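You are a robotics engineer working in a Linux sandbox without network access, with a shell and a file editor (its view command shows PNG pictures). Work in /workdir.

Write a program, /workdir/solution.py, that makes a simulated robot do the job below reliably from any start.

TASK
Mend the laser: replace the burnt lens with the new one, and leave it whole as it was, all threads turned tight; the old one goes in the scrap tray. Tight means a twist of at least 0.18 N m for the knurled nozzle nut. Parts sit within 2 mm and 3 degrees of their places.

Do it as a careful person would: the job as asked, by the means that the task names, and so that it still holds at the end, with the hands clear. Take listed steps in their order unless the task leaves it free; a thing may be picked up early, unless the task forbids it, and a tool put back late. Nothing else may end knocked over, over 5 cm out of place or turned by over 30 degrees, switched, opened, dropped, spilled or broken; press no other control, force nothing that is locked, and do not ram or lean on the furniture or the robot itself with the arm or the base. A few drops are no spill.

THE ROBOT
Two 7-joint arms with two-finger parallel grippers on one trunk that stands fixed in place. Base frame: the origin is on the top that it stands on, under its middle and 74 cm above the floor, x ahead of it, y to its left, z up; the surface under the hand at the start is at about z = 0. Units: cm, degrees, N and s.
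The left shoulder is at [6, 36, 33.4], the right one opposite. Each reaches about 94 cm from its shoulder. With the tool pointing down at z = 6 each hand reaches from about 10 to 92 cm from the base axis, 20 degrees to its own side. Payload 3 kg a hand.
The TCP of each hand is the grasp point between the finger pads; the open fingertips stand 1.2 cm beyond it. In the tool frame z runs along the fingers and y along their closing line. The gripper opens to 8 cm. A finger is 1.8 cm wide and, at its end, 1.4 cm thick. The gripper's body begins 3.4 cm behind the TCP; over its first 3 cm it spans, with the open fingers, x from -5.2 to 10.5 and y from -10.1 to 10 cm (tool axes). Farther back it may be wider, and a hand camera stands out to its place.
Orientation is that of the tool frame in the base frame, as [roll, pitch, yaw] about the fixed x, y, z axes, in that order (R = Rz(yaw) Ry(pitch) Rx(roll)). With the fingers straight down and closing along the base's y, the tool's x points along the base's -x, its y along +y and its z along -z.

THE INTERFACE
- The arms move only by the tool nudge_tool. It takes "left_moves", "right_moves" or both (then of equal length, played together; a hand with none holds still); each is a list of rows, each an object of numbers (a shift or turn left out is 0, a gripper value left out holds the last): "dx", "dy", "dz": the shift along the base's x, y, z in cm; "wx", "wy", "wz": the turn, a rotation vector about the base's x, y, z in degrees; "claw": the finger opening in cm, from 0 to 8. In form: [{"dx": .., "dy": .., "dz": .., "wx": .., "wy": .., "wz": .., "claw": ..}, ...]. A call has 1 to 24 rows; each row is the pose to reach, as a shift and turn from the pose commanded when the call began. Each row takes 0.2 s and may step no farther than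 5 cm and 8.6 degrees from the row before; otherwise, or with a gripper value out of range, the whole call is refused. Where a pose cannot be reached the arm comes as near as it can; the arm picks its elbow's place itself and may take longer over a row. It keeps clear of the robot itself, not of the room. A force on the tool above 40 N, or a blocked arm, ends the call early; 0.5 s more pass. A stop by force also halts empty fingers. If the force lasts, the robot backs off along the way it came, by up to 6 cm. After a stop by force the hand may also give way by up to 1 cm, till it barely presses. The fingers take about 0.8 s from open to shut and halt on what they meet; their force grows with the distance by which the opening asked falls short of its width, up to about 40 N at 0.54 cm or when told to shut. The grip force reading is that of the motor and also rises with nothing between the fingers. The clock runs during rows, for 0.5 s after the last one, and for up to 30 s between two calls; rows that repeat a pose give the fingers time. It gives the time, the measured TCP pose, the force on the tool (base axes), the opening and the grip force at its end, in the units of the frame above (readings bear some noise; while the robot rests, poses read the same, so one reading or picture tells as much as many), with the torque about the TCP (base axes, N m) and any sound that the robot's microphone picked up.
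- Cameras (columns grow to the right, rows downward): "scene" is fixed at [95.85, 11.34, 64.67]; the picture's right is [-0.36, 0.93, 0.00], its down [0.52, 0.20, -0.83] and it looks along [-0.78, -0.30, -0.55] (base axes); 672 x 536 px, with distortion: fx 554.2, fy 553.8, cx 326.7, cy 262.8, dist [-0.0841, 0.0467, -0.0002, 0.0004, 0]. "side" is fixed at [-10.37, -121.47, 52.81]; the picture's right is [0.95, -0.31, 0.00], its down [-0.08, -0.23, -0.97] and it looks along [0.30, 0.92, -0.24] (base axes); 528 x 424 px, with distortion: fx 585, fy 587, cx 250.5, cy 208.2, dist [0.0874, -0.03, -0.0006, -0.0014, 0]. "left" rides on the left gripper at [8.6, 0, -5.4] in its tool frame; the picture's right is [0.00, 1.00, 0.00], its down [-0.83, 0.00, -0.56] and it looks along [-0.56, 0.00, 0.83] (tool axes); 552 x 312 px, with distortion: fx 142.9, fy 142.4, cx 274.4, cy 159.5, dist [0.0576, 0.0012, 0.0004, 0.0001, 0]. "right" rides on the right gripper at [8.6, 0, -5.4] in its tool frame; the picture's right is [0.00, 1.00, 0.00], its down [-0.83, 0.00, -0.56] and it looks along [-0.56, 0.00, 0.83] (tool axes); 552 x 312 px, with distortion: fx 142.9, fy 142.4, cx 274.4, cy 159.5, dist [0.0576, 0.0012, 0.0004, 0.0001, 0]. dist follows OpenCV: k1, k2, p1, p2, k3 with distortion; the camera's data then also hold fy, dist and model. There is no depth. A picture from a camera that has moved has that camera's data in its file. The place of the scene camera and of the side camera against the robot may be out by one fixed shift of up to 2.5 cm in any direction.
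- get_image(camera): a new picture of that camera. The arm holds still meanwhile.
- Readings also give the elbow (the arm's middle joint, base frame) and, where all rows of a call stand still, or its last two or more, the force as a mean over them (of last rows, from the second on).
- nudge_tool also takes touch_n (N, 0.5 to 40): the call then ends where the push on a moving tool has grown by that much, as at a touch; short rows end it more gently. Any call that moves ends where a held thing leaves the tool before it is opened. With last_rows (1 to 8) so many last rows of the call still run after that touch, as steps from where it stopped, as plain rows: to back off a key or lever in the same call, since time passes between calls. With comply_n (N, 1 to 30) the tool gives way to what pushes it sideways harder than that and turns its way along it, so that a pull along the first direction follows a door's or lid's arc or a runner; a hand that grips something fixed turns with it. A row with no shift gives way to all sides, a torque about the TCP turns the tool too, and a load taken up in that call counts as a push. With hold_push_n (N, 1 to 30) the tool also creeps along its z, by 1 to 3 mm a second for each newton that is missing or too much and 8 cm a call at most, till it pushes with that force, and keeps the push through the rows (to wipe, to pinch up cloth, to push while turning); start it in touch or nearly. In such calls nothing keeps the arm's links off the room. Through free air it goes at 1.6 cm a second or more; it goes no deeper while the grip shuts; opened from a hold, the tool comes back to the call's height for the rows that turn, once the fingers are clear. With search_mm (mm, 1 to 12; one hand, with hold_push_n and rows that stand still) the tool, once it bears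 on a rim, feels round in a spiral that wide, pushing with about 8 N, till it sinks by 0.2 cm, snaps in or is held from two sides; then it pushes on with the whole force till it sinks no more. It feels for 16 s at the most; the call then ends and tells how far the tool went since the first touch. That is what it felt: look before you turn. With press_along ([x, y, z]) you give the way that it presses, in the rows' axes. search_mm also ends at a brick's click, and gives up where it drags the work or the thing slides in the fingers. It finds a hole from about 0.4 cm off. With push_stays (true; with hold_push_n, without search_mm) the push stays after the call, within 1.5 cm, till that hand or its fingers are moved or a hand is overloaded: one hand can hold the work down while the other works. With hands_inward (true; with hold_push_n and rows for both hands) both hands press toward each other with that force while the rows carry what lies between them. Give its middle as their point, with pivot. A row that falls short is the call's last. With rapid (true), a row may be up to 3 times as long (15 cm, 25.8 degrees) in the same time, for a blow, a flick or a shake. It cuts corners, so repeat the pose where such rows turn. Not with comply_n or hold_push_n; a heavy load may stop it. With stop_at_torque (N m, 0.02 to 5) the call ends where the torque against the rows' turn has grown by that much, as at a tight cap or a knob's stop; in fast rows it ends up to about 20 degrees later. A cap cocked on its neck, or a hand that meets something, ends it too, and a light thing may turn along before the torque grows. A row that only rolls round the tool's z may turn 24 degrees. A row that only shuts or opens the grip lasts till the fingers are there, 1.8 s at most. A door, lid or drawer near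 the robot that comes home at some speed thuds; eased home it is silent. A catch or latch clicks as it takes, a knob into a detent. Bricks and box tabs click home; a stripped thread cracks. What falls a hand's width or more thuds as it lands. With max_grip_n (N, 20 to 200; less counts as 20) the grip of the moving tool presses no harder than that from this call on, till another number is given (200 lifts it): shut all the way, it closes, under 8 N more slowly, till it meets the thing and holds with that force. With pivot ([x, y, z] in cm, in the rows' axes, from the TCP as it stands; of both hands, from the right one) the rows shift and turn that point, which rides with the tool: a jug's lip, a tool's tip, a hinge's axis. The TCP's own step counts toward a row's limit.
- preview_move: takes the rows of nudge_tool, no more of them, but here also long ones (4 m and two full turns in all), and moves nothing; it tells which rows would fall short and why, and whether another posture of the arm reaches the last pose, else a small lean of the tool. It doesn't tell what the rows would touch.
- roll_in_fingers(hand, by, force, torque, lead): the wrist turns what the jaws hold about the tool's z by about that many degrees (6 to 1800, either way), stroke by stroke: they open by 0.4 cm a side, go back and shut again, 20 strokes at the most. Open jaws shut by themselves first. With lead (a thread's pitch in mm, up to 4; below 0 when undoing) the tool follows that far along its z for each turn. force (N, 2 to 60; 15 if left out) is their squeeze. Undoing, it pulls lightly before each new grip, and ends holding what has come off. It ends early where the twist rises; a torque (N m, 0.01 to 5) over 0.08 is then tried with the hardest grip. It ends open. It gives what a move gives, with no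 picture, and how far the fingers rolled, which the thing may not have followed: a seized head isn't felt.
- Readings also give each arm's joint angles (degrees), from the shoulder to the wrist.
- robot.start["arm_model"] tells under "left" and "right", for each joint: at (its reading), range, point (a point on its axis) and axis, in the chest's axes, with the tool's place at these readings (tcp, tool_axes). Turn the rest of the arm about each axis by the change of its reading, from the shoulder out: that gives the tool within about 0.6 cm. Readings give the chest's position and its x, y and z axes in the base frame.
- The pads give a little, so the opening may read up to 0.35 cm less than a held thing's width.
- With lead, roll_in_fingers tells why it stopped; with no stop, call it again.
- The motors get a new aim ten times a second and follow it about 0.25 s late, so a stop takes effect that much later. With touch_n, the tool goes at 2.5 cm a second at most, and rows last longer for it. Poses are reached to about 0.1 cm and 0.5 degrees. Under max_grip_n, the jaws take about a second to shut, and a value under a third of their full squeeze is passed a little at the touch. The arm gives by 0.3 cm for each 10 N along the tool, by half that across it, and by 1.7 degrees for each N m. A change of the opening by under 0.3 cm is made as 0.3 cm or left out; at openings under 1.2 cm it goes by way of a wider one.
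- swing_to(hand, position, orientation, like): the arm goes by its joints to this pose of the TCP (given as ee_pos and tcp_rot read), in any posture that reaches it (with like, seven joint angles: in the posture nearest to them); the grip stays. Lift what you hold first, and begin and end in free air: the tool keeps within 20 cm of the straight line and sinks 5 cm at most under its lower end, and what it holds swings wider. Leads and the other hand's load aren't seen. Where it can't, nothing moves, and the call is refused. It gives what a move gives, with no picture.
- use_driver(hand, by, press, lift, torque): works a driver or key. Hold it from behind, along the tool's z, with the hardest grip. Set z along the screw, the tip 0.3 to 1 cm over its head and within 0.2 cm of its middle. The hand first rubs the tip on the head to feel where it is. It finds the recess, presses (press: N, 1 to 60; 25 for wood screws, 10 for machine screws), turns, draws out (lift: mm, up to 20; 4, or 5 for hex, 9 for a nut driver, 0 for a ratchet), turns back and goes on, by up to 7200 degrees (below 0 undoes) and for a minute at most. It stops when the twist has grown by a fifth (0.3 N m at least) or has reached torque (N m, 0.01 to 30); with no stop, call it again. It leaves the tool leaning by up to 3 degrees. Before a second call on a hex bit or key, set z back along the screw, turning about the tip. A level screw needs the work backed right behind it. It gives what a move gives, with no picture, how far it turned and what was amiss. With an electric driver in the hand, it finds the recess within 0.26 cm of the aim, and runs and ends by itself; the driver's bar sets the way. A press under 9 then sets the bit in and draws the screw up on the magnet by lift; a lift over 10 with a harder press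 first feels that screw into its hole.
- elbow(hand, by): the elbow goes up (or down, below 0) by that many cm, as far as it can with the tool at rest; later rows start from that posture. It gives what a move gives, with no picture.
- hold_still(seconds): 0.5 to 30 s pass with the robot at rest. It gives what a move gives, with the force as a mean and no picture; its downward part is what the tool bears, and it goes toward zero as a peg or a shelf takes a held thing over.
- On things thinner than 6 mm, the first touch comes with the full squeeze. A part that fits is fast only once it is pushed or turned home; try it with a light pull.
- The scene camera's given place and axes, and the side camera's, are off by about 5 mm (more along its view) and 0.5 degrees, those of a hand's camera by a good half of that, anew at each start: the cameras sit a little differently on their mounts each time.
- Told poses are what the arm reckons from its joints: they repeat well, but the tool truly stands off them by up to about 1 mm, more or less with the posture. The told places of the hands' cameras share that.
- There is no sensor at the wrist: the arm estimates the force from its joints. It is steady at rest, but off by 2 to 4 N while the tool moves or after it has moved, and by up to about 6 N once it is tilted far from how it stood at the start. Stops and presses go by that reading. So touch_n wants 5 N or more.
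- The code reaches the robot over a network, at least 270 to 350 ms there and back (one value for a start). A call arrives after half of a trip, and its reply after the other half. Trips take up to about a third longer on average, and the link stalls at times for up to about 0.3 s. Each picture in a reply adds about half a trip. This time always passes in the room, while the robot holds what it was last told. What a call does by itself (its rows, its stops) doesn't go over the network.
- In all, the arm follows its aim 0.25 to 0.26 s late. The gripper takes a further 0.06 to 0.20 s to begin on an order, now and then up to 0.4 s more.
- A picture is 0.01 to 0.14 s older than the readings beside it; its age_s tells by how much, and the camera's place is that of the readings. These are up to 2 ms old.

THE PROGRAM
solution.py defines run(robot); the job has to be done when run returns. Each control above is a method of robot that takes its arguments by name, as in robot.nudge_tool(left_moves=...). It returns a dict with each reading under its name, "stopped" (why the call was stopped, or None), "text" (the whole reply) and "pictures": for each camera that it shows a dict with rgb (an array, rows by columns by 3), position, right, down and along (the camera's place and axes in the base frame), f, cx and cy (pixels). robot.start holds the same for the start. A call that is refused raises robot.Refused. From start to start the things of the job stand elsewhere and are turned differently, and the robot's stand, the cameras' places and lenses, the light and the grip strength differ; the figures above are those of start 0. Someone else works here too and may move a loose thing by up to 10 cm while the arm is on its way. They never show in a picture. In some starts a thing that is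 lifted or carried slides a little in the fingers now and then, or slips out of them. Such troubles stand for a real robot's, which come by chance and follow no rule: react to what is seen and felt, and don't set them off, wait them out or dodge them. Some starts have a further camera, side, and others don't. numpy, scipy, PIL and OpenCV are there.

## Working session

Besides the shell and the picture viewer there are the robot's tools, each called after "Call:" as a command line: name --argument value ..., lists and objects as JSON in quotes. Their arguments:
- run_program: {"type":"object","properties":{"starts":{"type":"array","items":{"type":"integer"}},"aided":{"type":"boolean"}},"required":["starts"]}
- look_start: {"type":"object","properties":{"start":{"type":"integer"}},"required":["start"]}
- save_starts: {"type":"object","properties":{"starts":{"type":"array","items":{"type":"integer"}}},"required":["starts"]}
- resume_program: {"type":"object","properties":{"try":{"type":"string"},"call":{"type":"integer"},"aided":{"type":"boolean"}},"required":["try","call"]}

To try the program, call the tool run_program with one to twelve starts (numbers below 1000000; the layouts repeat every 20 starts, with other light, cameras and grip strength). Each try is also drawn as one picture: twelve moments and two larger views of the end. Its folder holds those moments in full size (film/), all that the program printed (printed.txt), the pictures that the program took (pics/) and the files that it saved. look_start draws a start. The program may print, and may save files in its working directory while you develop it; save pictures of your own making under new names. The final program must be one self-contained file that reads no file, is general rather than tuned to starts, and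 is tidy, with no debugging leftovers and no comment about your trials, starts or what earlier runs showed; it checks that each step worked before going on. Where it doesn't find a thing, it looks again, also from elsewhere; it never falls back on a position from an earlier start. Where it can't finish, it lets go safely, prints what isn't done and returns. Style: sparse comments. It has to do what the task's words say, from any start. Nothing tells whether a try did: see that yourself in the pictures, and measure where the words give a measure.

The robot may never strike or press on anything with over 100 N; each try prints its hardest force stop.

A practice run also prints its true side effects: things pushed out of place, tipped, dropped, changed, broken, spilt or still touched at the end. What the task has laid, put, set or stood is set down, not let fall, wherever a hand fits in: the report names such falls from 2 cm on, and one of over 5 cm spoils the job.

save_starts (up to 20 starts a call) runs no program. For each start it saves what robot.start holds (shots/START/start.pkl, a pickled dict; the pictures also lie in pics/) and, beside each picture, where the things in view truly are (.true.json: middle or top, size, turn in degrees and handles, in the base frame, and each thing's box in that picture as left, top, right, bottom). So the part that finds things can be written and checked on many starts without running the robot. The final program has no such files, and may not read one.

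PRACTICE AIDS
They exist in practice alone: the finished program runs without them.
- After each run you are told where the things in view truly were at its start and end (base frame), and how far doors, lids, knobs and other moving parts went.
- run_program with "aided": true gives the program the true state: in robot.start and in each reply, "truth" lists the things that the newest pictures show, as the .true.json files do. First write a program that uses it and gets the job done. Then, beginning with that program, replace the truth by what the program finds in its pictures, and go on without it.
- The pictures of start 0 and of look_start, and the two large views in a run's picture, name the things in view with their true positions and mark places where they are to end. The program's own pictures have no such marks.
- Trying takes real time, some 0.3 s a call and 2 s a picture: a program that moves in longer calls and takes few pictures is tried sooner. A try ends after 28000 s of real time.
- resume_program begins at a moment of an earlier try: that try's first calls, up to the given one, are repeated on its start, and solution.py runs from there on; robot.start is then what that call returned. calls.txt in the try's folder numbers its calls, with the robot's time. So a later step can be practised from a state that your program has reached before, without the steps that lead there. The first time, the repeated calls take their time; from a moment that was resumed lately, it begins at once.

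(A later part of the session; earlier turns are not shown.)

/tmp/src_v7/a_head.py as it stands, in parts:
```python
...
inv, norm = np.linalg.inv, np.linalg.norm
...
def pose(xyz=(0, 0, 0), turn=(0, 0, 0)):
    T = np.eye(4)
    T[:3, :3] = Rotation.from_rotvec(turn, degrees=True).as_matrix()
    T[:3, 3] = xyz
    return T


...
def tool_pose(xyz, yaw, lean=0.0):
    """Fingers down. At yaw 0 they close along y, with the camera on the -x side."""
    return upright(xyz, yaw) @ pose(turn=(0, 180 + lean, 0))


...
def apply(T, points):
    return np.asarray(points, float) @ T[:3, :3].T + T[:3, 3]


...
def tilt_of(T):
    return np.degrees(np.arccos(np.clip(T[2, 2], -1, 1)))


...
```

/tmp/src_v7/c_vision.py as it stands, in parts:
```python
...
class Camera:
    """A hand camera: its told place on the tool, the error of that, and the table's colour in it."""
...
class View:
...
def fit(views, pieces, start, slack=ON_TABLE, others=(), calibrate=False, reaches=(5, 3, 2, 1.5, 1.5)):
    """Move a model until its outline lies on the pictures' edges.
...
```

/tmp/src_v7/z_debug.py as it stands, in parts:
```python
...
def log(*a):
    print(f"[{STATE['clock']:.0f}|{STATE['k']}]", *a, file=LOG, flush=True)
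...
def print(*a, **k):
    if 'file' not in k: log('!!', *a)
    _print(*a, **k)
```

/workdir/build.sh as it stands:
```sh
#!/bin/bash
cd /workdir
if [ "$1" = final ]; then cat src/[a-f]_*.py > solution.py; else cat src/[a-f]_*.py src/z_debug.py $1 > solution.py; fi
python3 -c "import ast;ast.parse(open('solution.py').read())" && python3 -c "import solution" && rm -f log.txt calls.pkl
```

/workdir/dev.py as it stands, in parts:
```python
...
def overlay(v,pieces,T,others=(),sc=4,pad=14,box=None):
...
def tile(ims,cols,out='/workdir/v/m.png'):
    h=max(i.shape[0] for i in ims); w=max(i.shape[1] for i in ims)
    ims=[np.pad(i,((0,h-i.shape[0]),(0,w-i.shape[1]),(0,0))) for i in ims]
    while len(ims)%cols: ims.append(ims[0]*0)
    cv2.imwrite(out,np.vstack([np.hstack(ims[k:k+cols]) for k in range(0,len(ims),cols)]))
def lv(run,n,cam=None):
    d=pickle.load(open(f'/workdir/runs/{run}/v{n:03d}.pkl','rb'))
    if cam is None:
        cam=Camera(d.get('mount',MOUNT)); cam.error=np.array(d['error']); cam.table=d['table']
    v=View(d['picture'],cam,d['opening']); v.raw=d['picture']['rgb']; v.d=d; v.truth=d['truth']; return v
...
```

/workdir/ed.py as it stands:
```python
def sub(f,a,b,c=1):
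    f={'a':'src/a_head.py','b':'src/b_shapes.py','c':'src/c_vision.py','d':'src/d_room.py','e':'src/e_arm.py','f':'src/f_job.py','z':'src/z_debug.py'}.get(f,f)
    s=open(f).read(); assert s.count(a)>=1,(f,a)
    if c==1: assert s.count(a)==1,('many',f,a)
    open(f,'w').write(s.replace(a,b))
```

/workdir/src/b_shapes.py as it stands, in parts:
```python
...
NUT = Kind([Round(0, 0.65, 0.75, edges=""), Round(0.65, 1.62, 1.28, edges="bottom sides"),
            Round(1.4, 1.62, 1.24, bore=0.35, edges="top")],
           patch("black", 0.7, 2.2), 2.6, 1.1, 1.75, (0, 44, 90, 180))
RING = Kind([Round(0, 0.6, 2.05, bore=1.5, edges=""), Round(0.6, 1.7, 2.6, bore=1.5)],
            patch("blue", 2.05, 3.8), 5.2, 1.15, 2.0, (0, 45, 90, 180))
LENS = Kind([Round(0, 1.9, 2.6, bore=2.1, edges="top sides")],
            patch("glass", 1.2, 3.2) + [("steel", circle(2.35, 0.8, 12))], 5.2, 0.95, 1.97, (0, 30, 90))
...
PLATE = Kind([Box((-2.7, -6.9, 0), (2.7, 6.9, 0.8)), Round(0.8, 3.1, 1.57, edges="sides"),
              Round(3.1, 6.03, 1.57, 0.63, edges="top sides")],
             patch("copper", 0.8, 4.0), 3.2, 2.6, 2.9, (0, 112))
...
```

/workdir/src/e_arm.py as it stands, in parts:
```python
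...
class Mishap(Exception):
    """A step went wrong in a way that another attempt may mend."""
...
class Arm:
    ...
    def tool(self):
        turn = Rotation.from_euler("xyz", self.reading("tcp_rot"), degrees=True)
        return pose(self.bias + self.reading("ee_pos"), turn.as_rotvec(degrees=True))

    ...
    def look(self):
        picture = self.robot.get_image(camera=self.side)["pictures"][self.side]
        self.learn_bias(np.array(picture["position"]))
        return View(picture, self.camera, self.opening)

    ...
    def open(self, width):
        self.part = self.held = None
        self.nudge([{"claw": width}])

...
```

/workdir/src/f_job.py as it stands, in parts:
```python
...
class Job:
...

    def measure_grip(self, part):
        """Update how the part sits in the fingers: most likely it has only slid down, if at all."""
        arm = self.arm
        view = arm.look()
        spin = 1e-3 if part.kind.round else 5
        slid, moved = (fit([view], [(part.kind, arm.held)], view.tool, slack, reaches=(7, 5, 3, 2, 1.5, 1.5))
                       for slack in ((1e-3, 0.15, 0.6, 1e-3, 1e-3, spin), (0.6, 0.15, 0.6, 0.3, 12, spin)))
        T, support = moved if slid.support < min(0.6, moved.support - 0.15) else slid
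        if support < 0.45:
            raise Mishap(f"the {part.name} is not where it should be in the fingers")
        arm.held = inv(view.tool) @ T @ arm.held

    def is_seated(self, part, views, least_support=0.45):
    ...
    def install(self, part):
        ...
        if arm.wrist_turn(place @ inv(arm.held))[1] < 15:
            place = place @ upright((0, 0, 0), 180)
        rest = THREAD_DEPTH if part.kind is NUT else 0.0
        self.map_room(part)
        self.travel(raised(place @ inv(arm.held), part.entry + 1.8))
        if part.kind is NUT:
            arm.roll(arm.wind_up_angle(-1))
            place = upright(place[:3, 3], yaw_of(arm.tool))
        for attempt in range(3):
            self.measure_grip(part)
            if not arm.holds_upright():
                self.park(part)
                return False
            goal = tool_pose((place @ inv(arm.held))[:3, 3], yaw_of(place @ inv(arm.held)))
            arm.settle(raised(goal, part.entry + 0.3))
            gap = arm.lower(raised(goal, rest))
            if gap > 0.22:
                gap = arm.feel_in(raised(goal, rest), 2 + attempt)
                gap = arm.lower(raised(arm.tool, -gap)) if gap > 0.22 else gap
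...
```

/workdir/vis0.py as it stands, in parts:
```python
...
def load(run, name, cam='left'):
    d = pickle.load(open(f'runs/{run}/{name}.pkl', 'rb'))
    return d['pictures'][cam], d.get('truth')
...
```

```bash
cd /workdir && ./build.sh && ls runs/046_start713/pics | grep png | tr '\n' ' '; ls runs/046_start713/film
```

```text
000_left.png 000_right.png 000_scene.png 000_side.png 013_left.png 015_left.png 021_left.png 023_left.png 026_left.png 038_right.png 041_right.png 043_right.png 048_right.png 051_right.png 057_right.png 060_right.png 062_right.png 105_right.png 146_right.png 165_right.png 185_right.png 190_right.png 194_right.png 207_right.png 212_right.png 219_right.png 222_right.png 224_right.png 229_right.png 231_right.png 233_right.png 240_right.png 250_right.png 259_right.png 265_right.png 278_right.png 280_right.png 284_right.png 286_right.png 290_right.png 295_right.png 303_right.png 316_right.png 328_right.png 350_right.png 353_right.png 366_right.png 369_right.png 374_right.png 376_right.png 379_right.png 385_right.png 394_right.png 400_right.png 406_right.png 414_right.png 420_right.png 424_right.png 435_right.png 477_right.png 483_right.png 492_right.png 541_right.png 559_right.png 00_0s.png
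01_36s.png
02_73s.png
03_117s.png
04_169s.png
05_241s.png
06_376s.png
07_517s.png
08_673s.png
09_790s.png
10_926s.png
11_1066s.png
```

Call:
run_program --starts '[713]' --aided true

```text
start 713: the program ran to its end; ended at 1001 s after 488 calls; force stops 0; side effects: none; picture: runs/047_start713/film.png
truly, at the start (base frame, cm): lens middle [14.1, -0.5, 1.0], turned -116.0 degrees; pressure ring middle [26.0, 4.0, 8.1], turned -90.0 degrees; gas nozzle middle [26.0, 4.0, 12.0], turned -90.0 degrees; knurled nozzle nut middle [26.0, 9.5, 10.6], turned -90.0 degrees; knurled nozzle nut middle [26.0, -1.5, 10.6], turned -90.0 degrees; burnt lens middle [26.0, 4.0, 6.9], turned -90.0 degrees; scrap tray top [26.0, 34.0, 0.4], turned -90.0 degrees; leaflet middle [58.2, -5.2, 13.3], turned -101.0 degrees
truly, at the end (base frame, cm): lens middle [26.0, 4.0, 6.9], turned -14.0 degrees; pressure ring middle [26.1, 4.0, 8.1], turned -97.0 degrees; gas nozzle middle [26.0, 4.1, 12.0], turned -90.0 degrees; knurled nozzle nut middle [26.0, 9.5, 10.6], turned 23.0 degrees; knurled nozzle nut middle [26.0, -1.5, 10.6], turned 15.0 degrees; burnt lens middle [26.0, 34.1, 1.4], turned -45.0 degrees; scrap tray top [26.0, 34.0, 0.4], turned -90.0 degrees
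Trying again: the nozzle nut slipped.
Trying again: the nozzle nut slipped.
The lens is replaced and the head is whole and tight.
```

```bash
cd /workdir && python3 - <<'E'
import json,cv2,numpy as np,glob
R='runs/046_start713/pics/'
ns=[278,295,303,316,328,350,353,366,369,374,376,379]
ims=[]
for n in ns:
    im=cv2.imread(R+f'{n:03d}_right.png'); j=json.load(open(R+f'{n:03d}_right.json'))
    p=np.array(j['position']); r=np.array(j['right']); d=np.array(j['down']); a=np.array(j['along'])
    x=-0.8285*d-0.56*a; z=-0.56*d+0.8285*a
    tcp=p-8.6*x+5.4*z
    print(n,np.round(tcp,2),np.round(z,2))
    im=im[30:290,130:430].copy(); cv2.putText(im,str(n),(3,14),0,0.5,(0,255,255),1); ims.append(im)
cv2.imwrite('v/m.png',np.vstack([np.hstack(ims[k:k+4]) for k in range(0,12,4)]))
E
sed -n 268,345p runs/046_start713/calls.txt | awk '{printf "%s:%s:%s ", $1,$2,substr($4,1,3)}'
```

```text
278 [38.05 -3.98 30.97] [ 0.  0. -1.]
295 [40.1  -0.36  4.49] [-0.  0. -1.]
303 [26.06  4.04 11.72] [-0.    0.01 -1.  ]
316 [26.02  4.67 11.32] [-0.  0. -1.]
328 [26.    4.61 11.12] [ 0. -0. -1.]
350 [34.07 24.63  7.13] [ 0.   -0.09 -1.  ]
353 [34.12 24.5   4.53] [ 0.  0. -1.]
366 [34.18 24.57 30.95] [ 0.  0. -1.]
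369 [34.24 24.55 31.06] [-0. -0. -1.]
374 [37.27 25.37  8.18] [-0.01 -0.01 -1.  ]
376 [37.25 25.39  8.23] [ 0.01  0.   -1.  ]
379 [37.36 25.43  8.18] [-0.01 -0.   -1.  ]
268:572.9:nud 269:574.5:nud 270:574.8:get 271:576.8:nud 272:578.2:nud 273:579.5:nud 274:581.0:nud 275:582.4:nud 276:584.1:nud 277:601.3:nud 278:602.6:nud 279:604.2:nud 280:605.6:nud 281:605.9:get 282:607.7:nud 283:609.1:nud 284:610.3:nud 285:611.7:nud 286:613.1:nud 287:614.8:nud 288:632.1:nud 289:633.6:nud 290:635.2:nud 291:636.6:nud 292:639.1:nud 293:640.0:pre 294:641.5:nud 295:644.4:nud 296:646.3:nud 297:647.9:nud 298:649.8:nud 299:651.5:nud 300:652.9:nud 301:655.0:nud 302:655.3:get 303:656.7:pre 304:658.1:nud 305:658.4:get 306:660.5:nud 307:662.3:nud 308:663.5:nud 309:665.5:nud 310:667.9:nud 311:669.6:nud 312:671.4:hol 313:673.0:nud 314:675.6:nud 315:675.9:pre 316:679.0:nud 317:679.3:get 318:681.8:nud 319:683.4:swi 320:683.7:get 321:684.8:pre 322:688.8:nud 323:692.8:nud 324:694.3:swi 325:694.6:get 326:696.8:nud 327:697.1:get 328:699.5:nud 329:701.0:swi 330:701.3:get 331:707.0:pre 332:708.3:nud 333:711.5:nud 334:714.7:nud 335:715.0:get 336:717.1:nud 337:718.9:nud 338:720.1:nud 339:722.0:nud 340:724.4:nud 341:726.6:nud 342:729.7:nud 343:731.3:nud 344:731.6:get 345:733.6:nud 
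```

View /workdir/v/m.png

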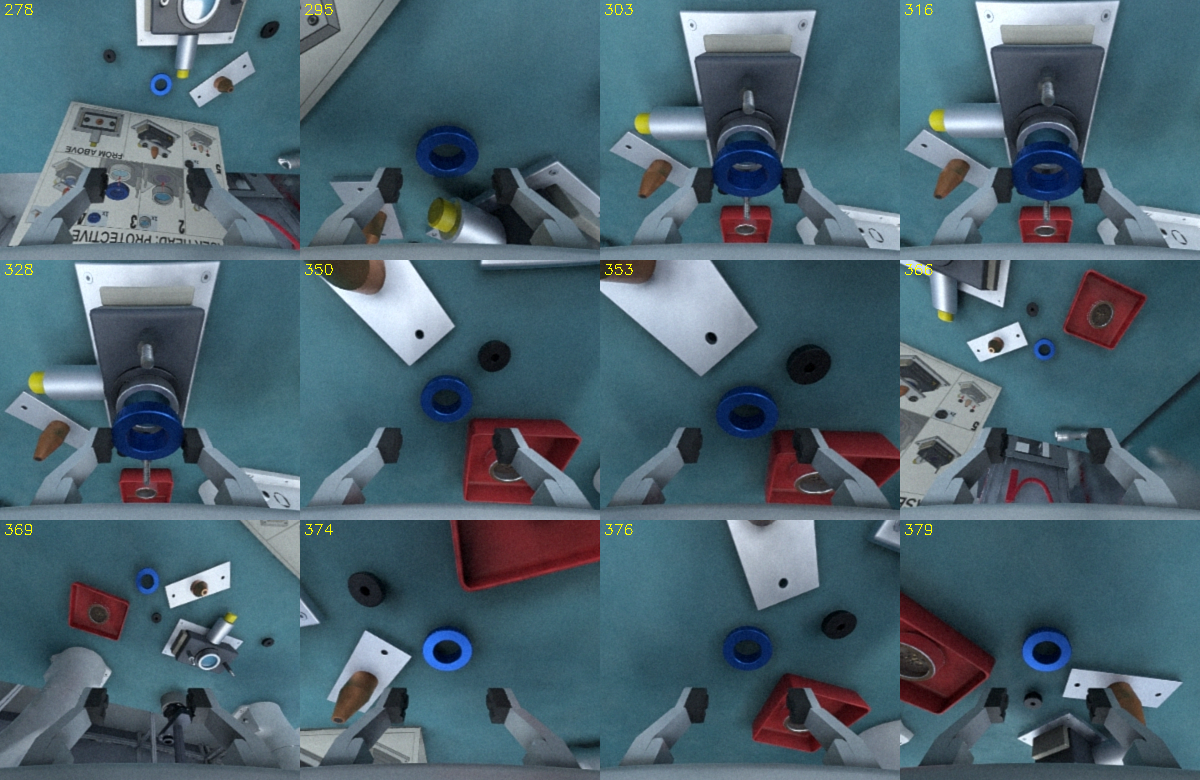

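```bash
cd /workdir && cat > /tmp/s1.py <<'E'
exec(open('/workdir/dev.py').read())
R='/workdir/runs/046_start713/pics/'
d0=pickle.load(open(sorted(glob.glob('/workdir/runs/047_start713/v*.pkl'))[-1],'rb'))
cam=Camera(d0['mount']); cam.error=np.array(d0['error']); cam.table=d0['table']; head=d0['head']
print(d0['side'],cam.error,head[:3,3])
def pv(n,opening):
    j=json.load(open(R+f'{n:03d}_right.json')); j['rgb']=cv2.imread(R+f'{n:03d}_right.png')[...,::-1].copy()
    v=View(j,cam,opening); v.raw=j['rgb']; return v
if __name__=='__main__':
    ims=[]
    for n in (303,316,328,420):
        v=pv(n,5.12); held=inv(tool_pose((0,0,2.0),0))
        print(n,v.tool[:3,3])
        for slack in ((1e-3, 0.15, 0.6, 1e-3, 1e-3, 1e-3), (0.6, 0.15, 0.6, 0.3, 12, 1e-3)):
            T,s=fit([v],[(RING,held)],v.tool,slack,reaches=(7,5,3,2,1.5,1.5)); h=inv(v.tool)@T@held
            print('  ',h[:3,3],'tilt %.1f'%(180-tilt_of(h)),'%.2f'%s)
            ims.append(overlay(v,[(RING,held)],T,sc=3,box=(225,150,330,250)))
    tile(ims,4)
E
python3 /tmp/s1.py
```

```text
right [-0.163  0.308 -0.389  0.417 -0.145 -0.059] [26.038  4.099 -0.   ]
303 [26.109  4.049 11.671]
   [ 0.    -0.144  1.88 ] tilt 0.0 0.33
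   [ 0.448 -0.063  1.624] tilt 2.7 0.52
316 [26.068  4.679 11.269]
   [-0.     0.049  2.291] tilt 0.0 0.71
   [-0.12   0.046  2.384] tilt 0.4 0.78
328 [26.045  4.616 11.073]
   [-0.     0.084  2.333] tilt 0.0 0.70
   [-0.062  0.048  2.355] tilt 0.9 0.85
420 [26.037  4.151 18.175]
   [ 0.    -0.357  1.64 ] tilt 0.0 0.21
   [ 0.877 -0.217  1.154] tilt 1.4 0.27
```

View /workdir/v/m.png

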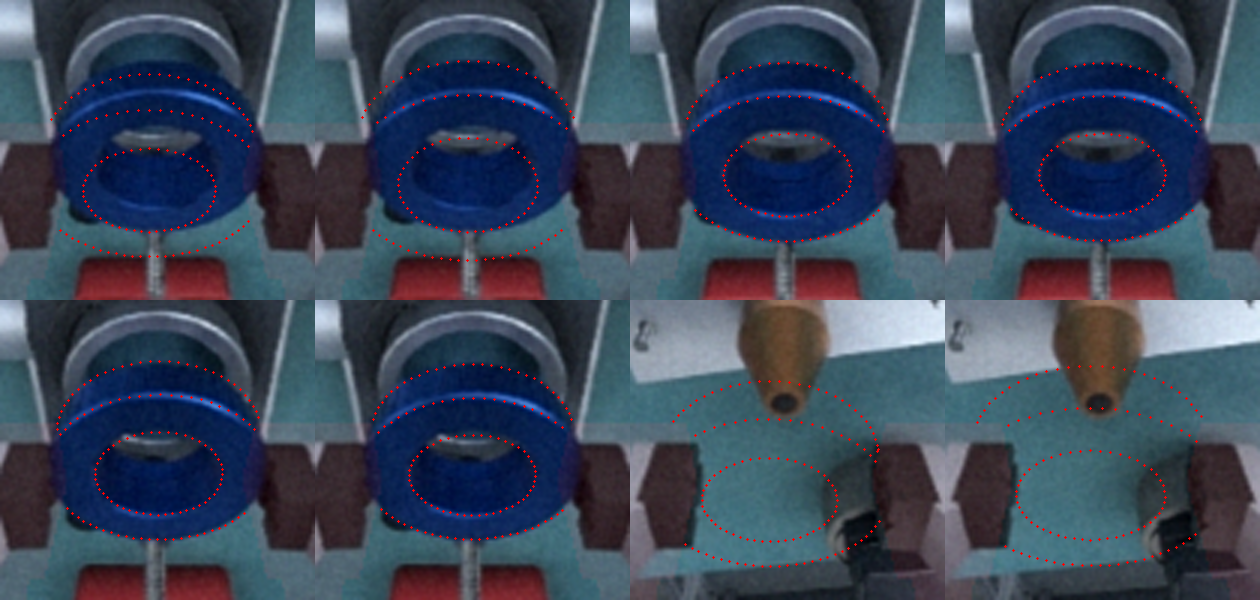

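```bash
cd /workdir && cat > /tmp/s2.py <<'E'
exec(open('/workdir/dev.py').read())
from multiprocessing import Pool
KN={'nozzle nut':NUT,'gas nozzle':PLATE,'pressure ring':RING,'new lens':LENS}
def measure(view,kind,held,slides):
    spin = 1e-3 if kind.round else 5
    slid,moved=(max((fit([view],[(kind,held)],view.tool@pose((0,0,dz)),slack,reaches=(7,5,3,2,1.5,1.5)) for dz in slides),key=lambda f:f.support)
        for slack in ((1e-3, 0.15, 0.6, 1e-3, 1e-3, spin), (0.6, 0.15, 0.6, 0.3, 12, spin)))
    use=slid.support < min(0.6, moved.support - 0.15)
    T,s=moved if use else slid
    return np.r_[(inv(view.tool)@T@held)[:3,3],s,use]
SETS=[(0,),(0,0.4,0.8),(-0.3,0,0.3,0.6,0.9)]
def one(a):
    run,n=a; v=lv(run,n); kind=KN[v.d['part']]; held=v.d['held']
    ref=measure(v,kind,held,(0,))
    out=[]
    for slide in (0,0.3,0.5,0.7,0.9):
        h=pose((0,0,ref[2]-held[2,3]-slide))@held
        out.append([measure(v,kind,h,S)-np.r_[ref[:3],0,0] for S in SETS])
    return run,n,v.d['part'],ref,ref[2]-held[2,3],np.array(out)
if __name__=='__main__':
    A=[]
    for r in sorted(glob.glob('/workdir/runs/035_*')+glob.glob('/workdir/runs/045_*')+glob.glob('/workdir/runs/040_*')):
        for l in open(r+'/log.txt'):
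            if '] look' in l and 'measure_grip' in l: A.append((os.path.basename(r),int(l.split('look')[1].split()[0])))
    with Pool(os.cpu_count()) as p: Rr=p.map(one,A)
    pickle.dump(Rr,open('/tmp/s2.pkl','wb'))
    for name in KN:
        X=np.array([r[5] for r in Rr if r[2]==name]); print(name,len(X),'real slides',np.sort([r[4] for r in Rr if r[2]==name])[[0,1,-4,-3,-2,-1]])
        for k,S in enumerate(SETS):
            print('  ',S,'wrong:',[int(((norm(X[:,i,k,:2],axis=1)>0.12)|(abs(X[:,i,k,2])>0.12)).sum()) for i in range(5)])
E
nproc; time OMP_NUM_THREADS=1 python3 /tmp/s2.py
```

```text
2
nozzle nut 68 real slides [-0.109 -0.084  0.015  0.019  0.021  0.099]
   (0,) wrong: [1, 0, 57, 68, 68]
   (0, 0.4, 0.8) wrong: [1, 1, 1, 1, 0]
   (-0.3, 0, 0.3, 0.6, 0.9) wrong: [0, 0, 1, 0, 0]
gas nozzle 34 real slides [-0.215 -0.168 -0.015 -0.013  0.011  0.369]
   (0,) wrong: [0, 0, 0, 1, 29]
   (0, 0.4, 0.8) wrong: [0, 0, 0, 0, 0]
   (-0.3, 0, 0.3, 0.6, 0.9) wrong: [1, 1, 0, 0, 0]
pressure ring 34 real slides [-0.109 -0.092  0.044  0.044  0.076  0.107]
   (0,) wrong: [0, 0, 4, 34, 34]
   (0, 0.4, 0.8) wrong: [0, 0, 0, 0, 0]
   (-0.3, 0, 0.3, 0.6, 0.9) wrong: [0, 0, 0, 0, 0]
new lens 34 real slides [-0.077 -0.067  0.028  0.035  0.042  0.146]
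   (0,) wrong: [0, 2, 7, 32, 34]
   (0, 0.4, 0.8) wrong: [0, 1, 1, 1, 1]
   (-0.3, 0, 0.3, 0.6, 0.9) wrong: [1, 1, 1, 1, 1]
real	1m43.009s
user	3m16.974s
sys	0m1.158s
```

```bash
cd /workdir && python3 - <<'E'
import pickle,numpy as np
np.set_printoptions(precision=2,suppress=True,linewidth=200)
for run,n,name,ref,sl,X in pickle.load(open('/tmp/s2.pkl','rb')):
    bad=(np.linalg.norm(X[:,1:,:2],axis=2)>0.12)|(abs(X[:,1:,2])>0.12)
    if bad.any():
        print(run,n,name,'ref',ref,'slide %.2f'%sl)
        for i in range(5): print('    ',X[i,1],X[i,2])
        L=open(f'runs/{run}/log.txt').read().split('\n'); k=[i for i,l in enumerate(L) if f'] look {n} ' in l][0]
        print(L[k][-90:]); print('\n'.join(l[:110] for l in L[k+3:k+12] if 'settle' not in l))
E
```

```text
035_start309 27 new lens ref [-0.38 -0.04  2.09  0.86  1.  ] slide 0.15
     [-0.03  0.01  0.02  0.9   1.  ] [ 0.42  0.09 -0.25  0.67  0.  ]
     [ 0.42  0.09 -0.25  0.67  0.  ] [ 0.42  0.09 -0.25  0.69  0.  ]
     [ 0.42  0.09 -0.25  0.7   0.  ] [ 0.42  0.09 -0.25  0.7   0.  ]
     [ 0.42  0.09 -0.25  0.7   0.  ] [ 0.42  0.09 -0.25  0.7   0.  ]
     [ 0.42  0.09 -0.25  0.7   0.  ] [ 0.42  0.09 -0.25  0.68  0.  ]
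27 measure_grip<install<refit lag [ 0.04 -0.02  0.01] true held [ 0.01 -0.16  1.06] tilt 0
[507|228] -> measure_grip new lens None held [-0.38 -0.03  2.11] tilt 0.8 [([26.1, -6.1, 9.3], 124.0, 0)]
[513|231]    l lower<install<refit [26.23 -5.75  8.5 ] yaw -89.8 tilt 0.1 F [0.7, -0.7, 0.4] Tz -0.07 w 5.1 g 
[515|232]    l lower<install<refit [26.15 -5.84  8.33] yaw -90.0 tilt 0.2 F [0.1, -1.4, 0.9] Tz 0.01 w 5.1 g 4
[516|233]    l open<install<refit [26.15 -5.84  8.33] yaw -90.0 tilt 0.2 F [0.4, -1.1, 0.7] Tz 0.0 w 6.21 g 0.
[518|234]    l move<install<refit [26.15 -5.83 11.49] yaw -90.0 tilt 0.2 F [-0.1, -0.6, 1.4] Tz 0.04 w 6.21 g 
[518|235] look 28 look<install<refit lag [ 0.   -0.03 -0.  ]
[518|235]    fit is_seated<install<refit at [26.13 -5.89  6.18] d [-0.04  0.18  0.18] [ 0.89  0.39 -0.  ] supp
045_start612 29 gas nozzle ref [0.01 0.07 2.63 0.63 0.  ] slide -0.21
     [ 0.   -0.    0.    0.63  0.  ] [ 0.   -0.15  0.08  0.75  0.  ]
     [ 0.   -0.   -0.    0.63  0.  ] [ 0.   -0.15  0.08  0.75  0.  ]
     [ 0.    0.   -0.    0.63  0.  ] [ 0.    0.   -0.    0.63  0.  ]
     [-0.    0.01 -0.01  0.64  0.  ] [-0.    0.01 -0.01  0.64  0.  ]
     [ 0.    0.   -0.    0.63  0.  ] [ 0.    0.01 -0.01  0.63  0.  ]
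29 measure_grip<install<refit lag [-0.02 -0.01  0.  ] true held [ 0.01  0.06 -0.1 ] tilt 0
[586|260] -> measure_grip gas nozzle None held [0.01 0.03 2.64] tilt 0.1 [([31.2, -11.1, 15.9], -90.0, 0)]
[594|263]    l lower<install<refit [ 31.11 -11.12  11.89] yaw 20.0 tilt 0.1 F [-0.2, -0.1, -1.2] Tz -0.11 w 3.
[596|264]    l lower<install<refit [ 31.12 -11.13  11.87] yaw 19.8 tilt 0.1 F [0.5, 0.5, -2.6] Tz -0.1 w 3.16 
[602|265]    l feel_in<install<refit [ 30.9  -11.    11.86] yaw 19.8 tilt 0.6 F [-0.4, -0.1, -4.2] Tz -0.2 w 3
[604|266]    l open<install<refit [ 30.9  -11.01  11.87] yaw 19.8 tilt 0.6 F [-0.8, 0.2, -2.2] Tz -0.22 w 4.16
[606|267]    l move<install<refit [ 30.91 -10.98  18.24] yaw 19.8 tilt 0.6 F [-2.2, 0.9, -1.6] Tz -0.23 w 4.16
[606|268] look 30 look<install<refit lag [-0.04  0.   -0.02]
045_start612 38 nozzle nut ref [-0.07 -0.01  1.87  0.79  1.  ] slide 0.10
     [-0.5  -0.03  0.3   0.76  1.  ] [ 0.01  0.   -0.01  0.79  1.  ]
     [ 0.13  0.03 -0.1   0.6   0.  ] [ 0.01  0.   -0.01  0.79  1.  ]
     [-0.5  -0.04  0.3   0.78  1.  ] [ 0.13  0.03 -0.1   0.6   0.  ]
     [ 0.13  0.03 -0.1   0.6   0.  ] [ 0.02 -0.   -0.01  0.79  1.  ]
     [ 0.04  0.   -0.02  0.78  1.  ] [ 0.01 -0.   -0.01  0.78  1.  ]
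ok 38 measure_grip<install<refit lag [-0.05  0.01 -0.01] true held [0.2  0.11 1.03] tilt 0
[676|303] -> measure_grip nozzle nut None held [-0.07 -0.01  1.88] tilt 1.4 [([31.0, -5.6, 13.7], -59.0, 0), (
[680|305]    l lower<install<refit [31.05 -5.64 12.88] yaw 38.2 tilt 0.1 F [-2.8, -0.7, 0.3] Tz 0.06 w 2.48 g 
[682|306]    l lower<install<refit [31.05 -5.65 12.88] yaw 38.1 tilt 0.1 F [-1.7, -0.7, 0.4] Tz 0.02 w 2.48 g 
[687|307]    l feel_in<install<refit [31.21 -5.51 12.18] yaw 38.2 tilt 0.1 F [-1.3, 0.3, 2.0] Tz -0.08 w 2.48 
[688|308]    l screw_on<install<refit [31.2  -5.5  12.18] yaw 38.2 tilt 0.1 F [-2.0, 1.5, 4.6] Tz -0.08 w 2.48
[691|309]    l stroke<screw_on<install [31.11 -5.47 12.08] yaw 112.7 tilt 0.2 F [-4.7, -0.8, 3.9] Tz -0.02 w 2
[693|310]    l pulls_free<screw_on<install [31.11 -5.47 12.09] yaw 113.1 tilt 0.3 F [-2.3, -0.5, -0.2] Tz -0.0
[695|311]    l open<screw_on<install [31.1  -5.47 12.08] yaw 113.1 tilt 0.3 F [-1.1, -1.3, 0.4] Tz -0.02 w 3.2
```

```bash
cd /workdir && python3 - <<'E'
exec(open('ed.py').read())
sub('f','''    def measure_grip(self, part):
        """Update how the part sits in the fingers: most likely it has only slid down, if at all."""
        arm = self.arm
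        view = arm.look()
        spin = 1e-3 if part.kind.round else 5
        slid, moved = (fit([view], [(part.kind, arm.held)], view.tool, slack, reaches=(7, 5, 3, 2, 1.5, 1.5))
                       for slack in ((1e-3, 0.15, 0.6, 1e-3, 1e-3, spin), (0.6, 0.15, 0.6, 0.3, 12, spin)))
        T, support = moved if slid.support < min(0.6, moved.support - 0.15) else slid
        if support < 0.45:
            raise Mishap(f"the {part.name} is not where it should be in the fingers")
        arm.held = inv(view.tool) @ T @ arm.held
''','''    def measure_grip(self, part, taken):
        """Update how the part sits in the fingers: most likely it has only slid down, if at all."""
        view = self.arm.look()
        spin = 1e-3 if part.kind.round else 5

        def fit_from(slide, slack):
            return fit([view], [(part.kind, taken)], view.tool @ pose((0, 0, slide)), slack,
                       reaches=(7, 5, 3, 2, 1.5, 1.5))

        slid = max((fit_from(slide, (1e-3, 0.15, 0.6, 1e-3, 1e-3, spin)) for slide in (0, -0.3, 0.4, 0.8)),
                   key=lambda found: found.support)
        moved = fit_from(0, (0.6, 0.15, 0.6, 0.3, 12, spin))
        T, support = moved if slid.support < min(0.58, moved.support - 0.15) else slid
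        if support < 0.45:
            raise Mishap(f"the {part.name} is not where it should be in the fingers")
        self.arm.held = inv(view.tool) @ T @ taken
''')
sub('f','''        for attempt in range(3):
            self.measure_grip(part)
''','''        taken = arm.held
        for attempt in range(3):
            self.measure_grip(part, taken)
''')
E
cat > /tmp/s3.py <<'E'
exec(open('/workdir/dev.py').read())
from multiprocessing import Pool
KN={'nozzle nut':NUT,'gas nozzle':PLATE,'pressure ring':RING,'new lens':LENS}
TN={'nozzle nut':'knurled nozzle nut','gas nozzle':'gas nozzle','pressure ring':'pressure ring','new lens':'lens'}
def one(a):
    run,n=a; view=lv(run,n); kind=KN[view.d['part']]; held=view.d['held']
    spin = 1e-3 if kind.round else 5
    tr=[apply(inv(view.tool),t['centre']) for t in view.truth if t['name']==TN[view.d['part']]]
    tr=min(tr,key=norm) if tr else None
    out=[]
    for slide in (0,0.5,0.8):
        taken=pose((0,0,-slide))@held
        ff=lambda s,slack: fit([view],[(kind,taken)],view.tool@pose((0,0,s)),slack,reaches=(7,5,3,2,1.5,1.5))
        slid=max((ff(s,(1e-3,0.15,0.6,1e-3,1e-3,spin)) for s in (0,-0.3,0.4,0.8)),key=lambda f:f.support)
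        moved=ff(0,(0.6,0.15,0.6,0.3,12,spin)); use=slid.support<min(0.58,moved.support-0.15)
        T,s=moved if use else slid
        out.append(np.r_[apply(inv(view.tool)@T@taken,(0,0,kind.height/2))-tr,s,use])
    return run,n,view.d['part'],np.array(out)
if __name__=='__main__':
    A=[]
    for r in sorted(glob.glob('/workdir/runs/035_*')+glob.glob('/workdir/runs/045_*')+glob.glob('/workdir/runs/040_*')):
        for l in open(r+'/log.txt'):
            if '] look' in l and 'measure_grip' in l and 'true held' in l: A.append((os.path.basename(r),int(l.split('look')[1].split()[0])))
    with Pool(2) as p: Rr=p.map(one,A)
    for name in KN:
        X=np.array([r[3] for r in Rr if r[2]==name]); print(name,len(X),'max xy',norm(X[...,:2],axis=2).max(0),'z',X[...,2].min(0),X[...,2].max(0),'min support',X[...,3].min(0),'moved',X[...,4].sum(0))
E
OMP_NUM_THREADS=1 python3 /tmp/s3.py
```

```text
nozzle nut 68 max xy [0.313 0.264 0.264] z [-0.131 -0.131 -0.131] [0.061 0.062 0.063] min support [0.643 0.561 0.544] moved [1. 0. 0.]
gas nozzle 34 max xy [0.21 0.21 0.21] z [-0.213 -0.293 -0.299] [0.011 0.011 0.011] min support [0.699 0.63  0.63 ] moved [0. 0. 0.]
pressure ring 34 max xy [0.314 0.314 0.314] z [-0.101 -0.1   -0.1  ] [0.081 0.081 0.08 ] min support [0.651 0.651 0.651] moved [0. 0. 0.]
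new lens 34 max xy [0.252 0.251 0.252] z [-0.153 -0.152 -0.152] [0.076 0.076 0.076] min support [0.638 0.644 0.638] moved [0. 0. 0.]
```

```bash
cd /workdir && python3 - <<'E'
exec(open('ed.py').read())
sub('f','for slide in (0, -0.3, 0.4, 0.8)),','for slide in (0, 0.4, 0.8)),')
sub('f','''        self.arm.held = inv(view.tool) @ T @ taken
''','''        self.arm.held = inv(view.tool) @ T @ taken
        self.arm.held[2, 3] = max(self.arm.held[2, 3], taken[2, 3] - 0.08)
''')
E
sed -i 's/(0,-0.3,0.4,0.8)/(0,0.4,0.8)/; s/out.append(np.r_\[apply(inv(view.tool)@T@taken,/H=inv(view.tool)@T@taken; H[2,3]=max(H[2,3],taken[2,3]-0.08); out.append(np.r_[apply(H,/' /tmp/s3.py && OMP_NUM_THREADS=1 python3 /tmp/s3.py; grep -n 'def set_down' -A 10 src/f_job.py
```

```text
nozzle nut 68 max xy [0.313 0.264 0.264] z [-0.13  -0.131 -0.131] [0.063 0.062 0.063] min support [0.625 0.561 0.544] moved [1. 0. 0.]
gas nozzle 34 max xy [0.21 0.21 0.21] z [-0.159 -0.293 -0.299] [0.011 0.011 0.011] min support [0.699 0.63  0.63 ] moved [0. 0. 0.]
pressure ring 34 max xy [0.314 0.314 0.314] z [-0.1 -0.1 -0.1] [0.081 0.081 0.08 ] min support [0.651 0.651 0.651] moved [0. 0. 0.]
new lens 34 max xy [0.395 0.251 0.252] z [-0.095 -0.152 -0.152] [0.098 0.076 0.076] min support [0.638 0.644 0.638] moved [1. 0. 0.]
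622:    def set_down(self, part, goal, opening):
623-        arm = self.arm
624-        arm.move(raised(goal, 1.5), 0.5, touch_n=8)
625-        if arm.lower(goal, beyond=0.6) > 1.3:
626-            raise Mishap(f"something is under the {part.name}")
627-        part.pose = arm.tool @ arm.held
628-        arm.open(opening)
629-        arm.move(raised(arm.tool, max(part.kind.height - part.kind.grip_z + 2.5, 4.5)), 1.5)
630-
631-    def park(self, part, arms=None):
632-        """Set the held part on the table, leaning to right it; tells whether it then stands."""
```

```bash
cd /workdir && python3 - <<'E'
exec(open('ed.py').read())
sub('f','for slide in (0, 0.4, 0.8)),','for slide in (0, -0.3, 0.4, 0.8)),')
E
./build.sh && awk 'length>110' src/[a-f]*.py
```

```text
(no output)
```

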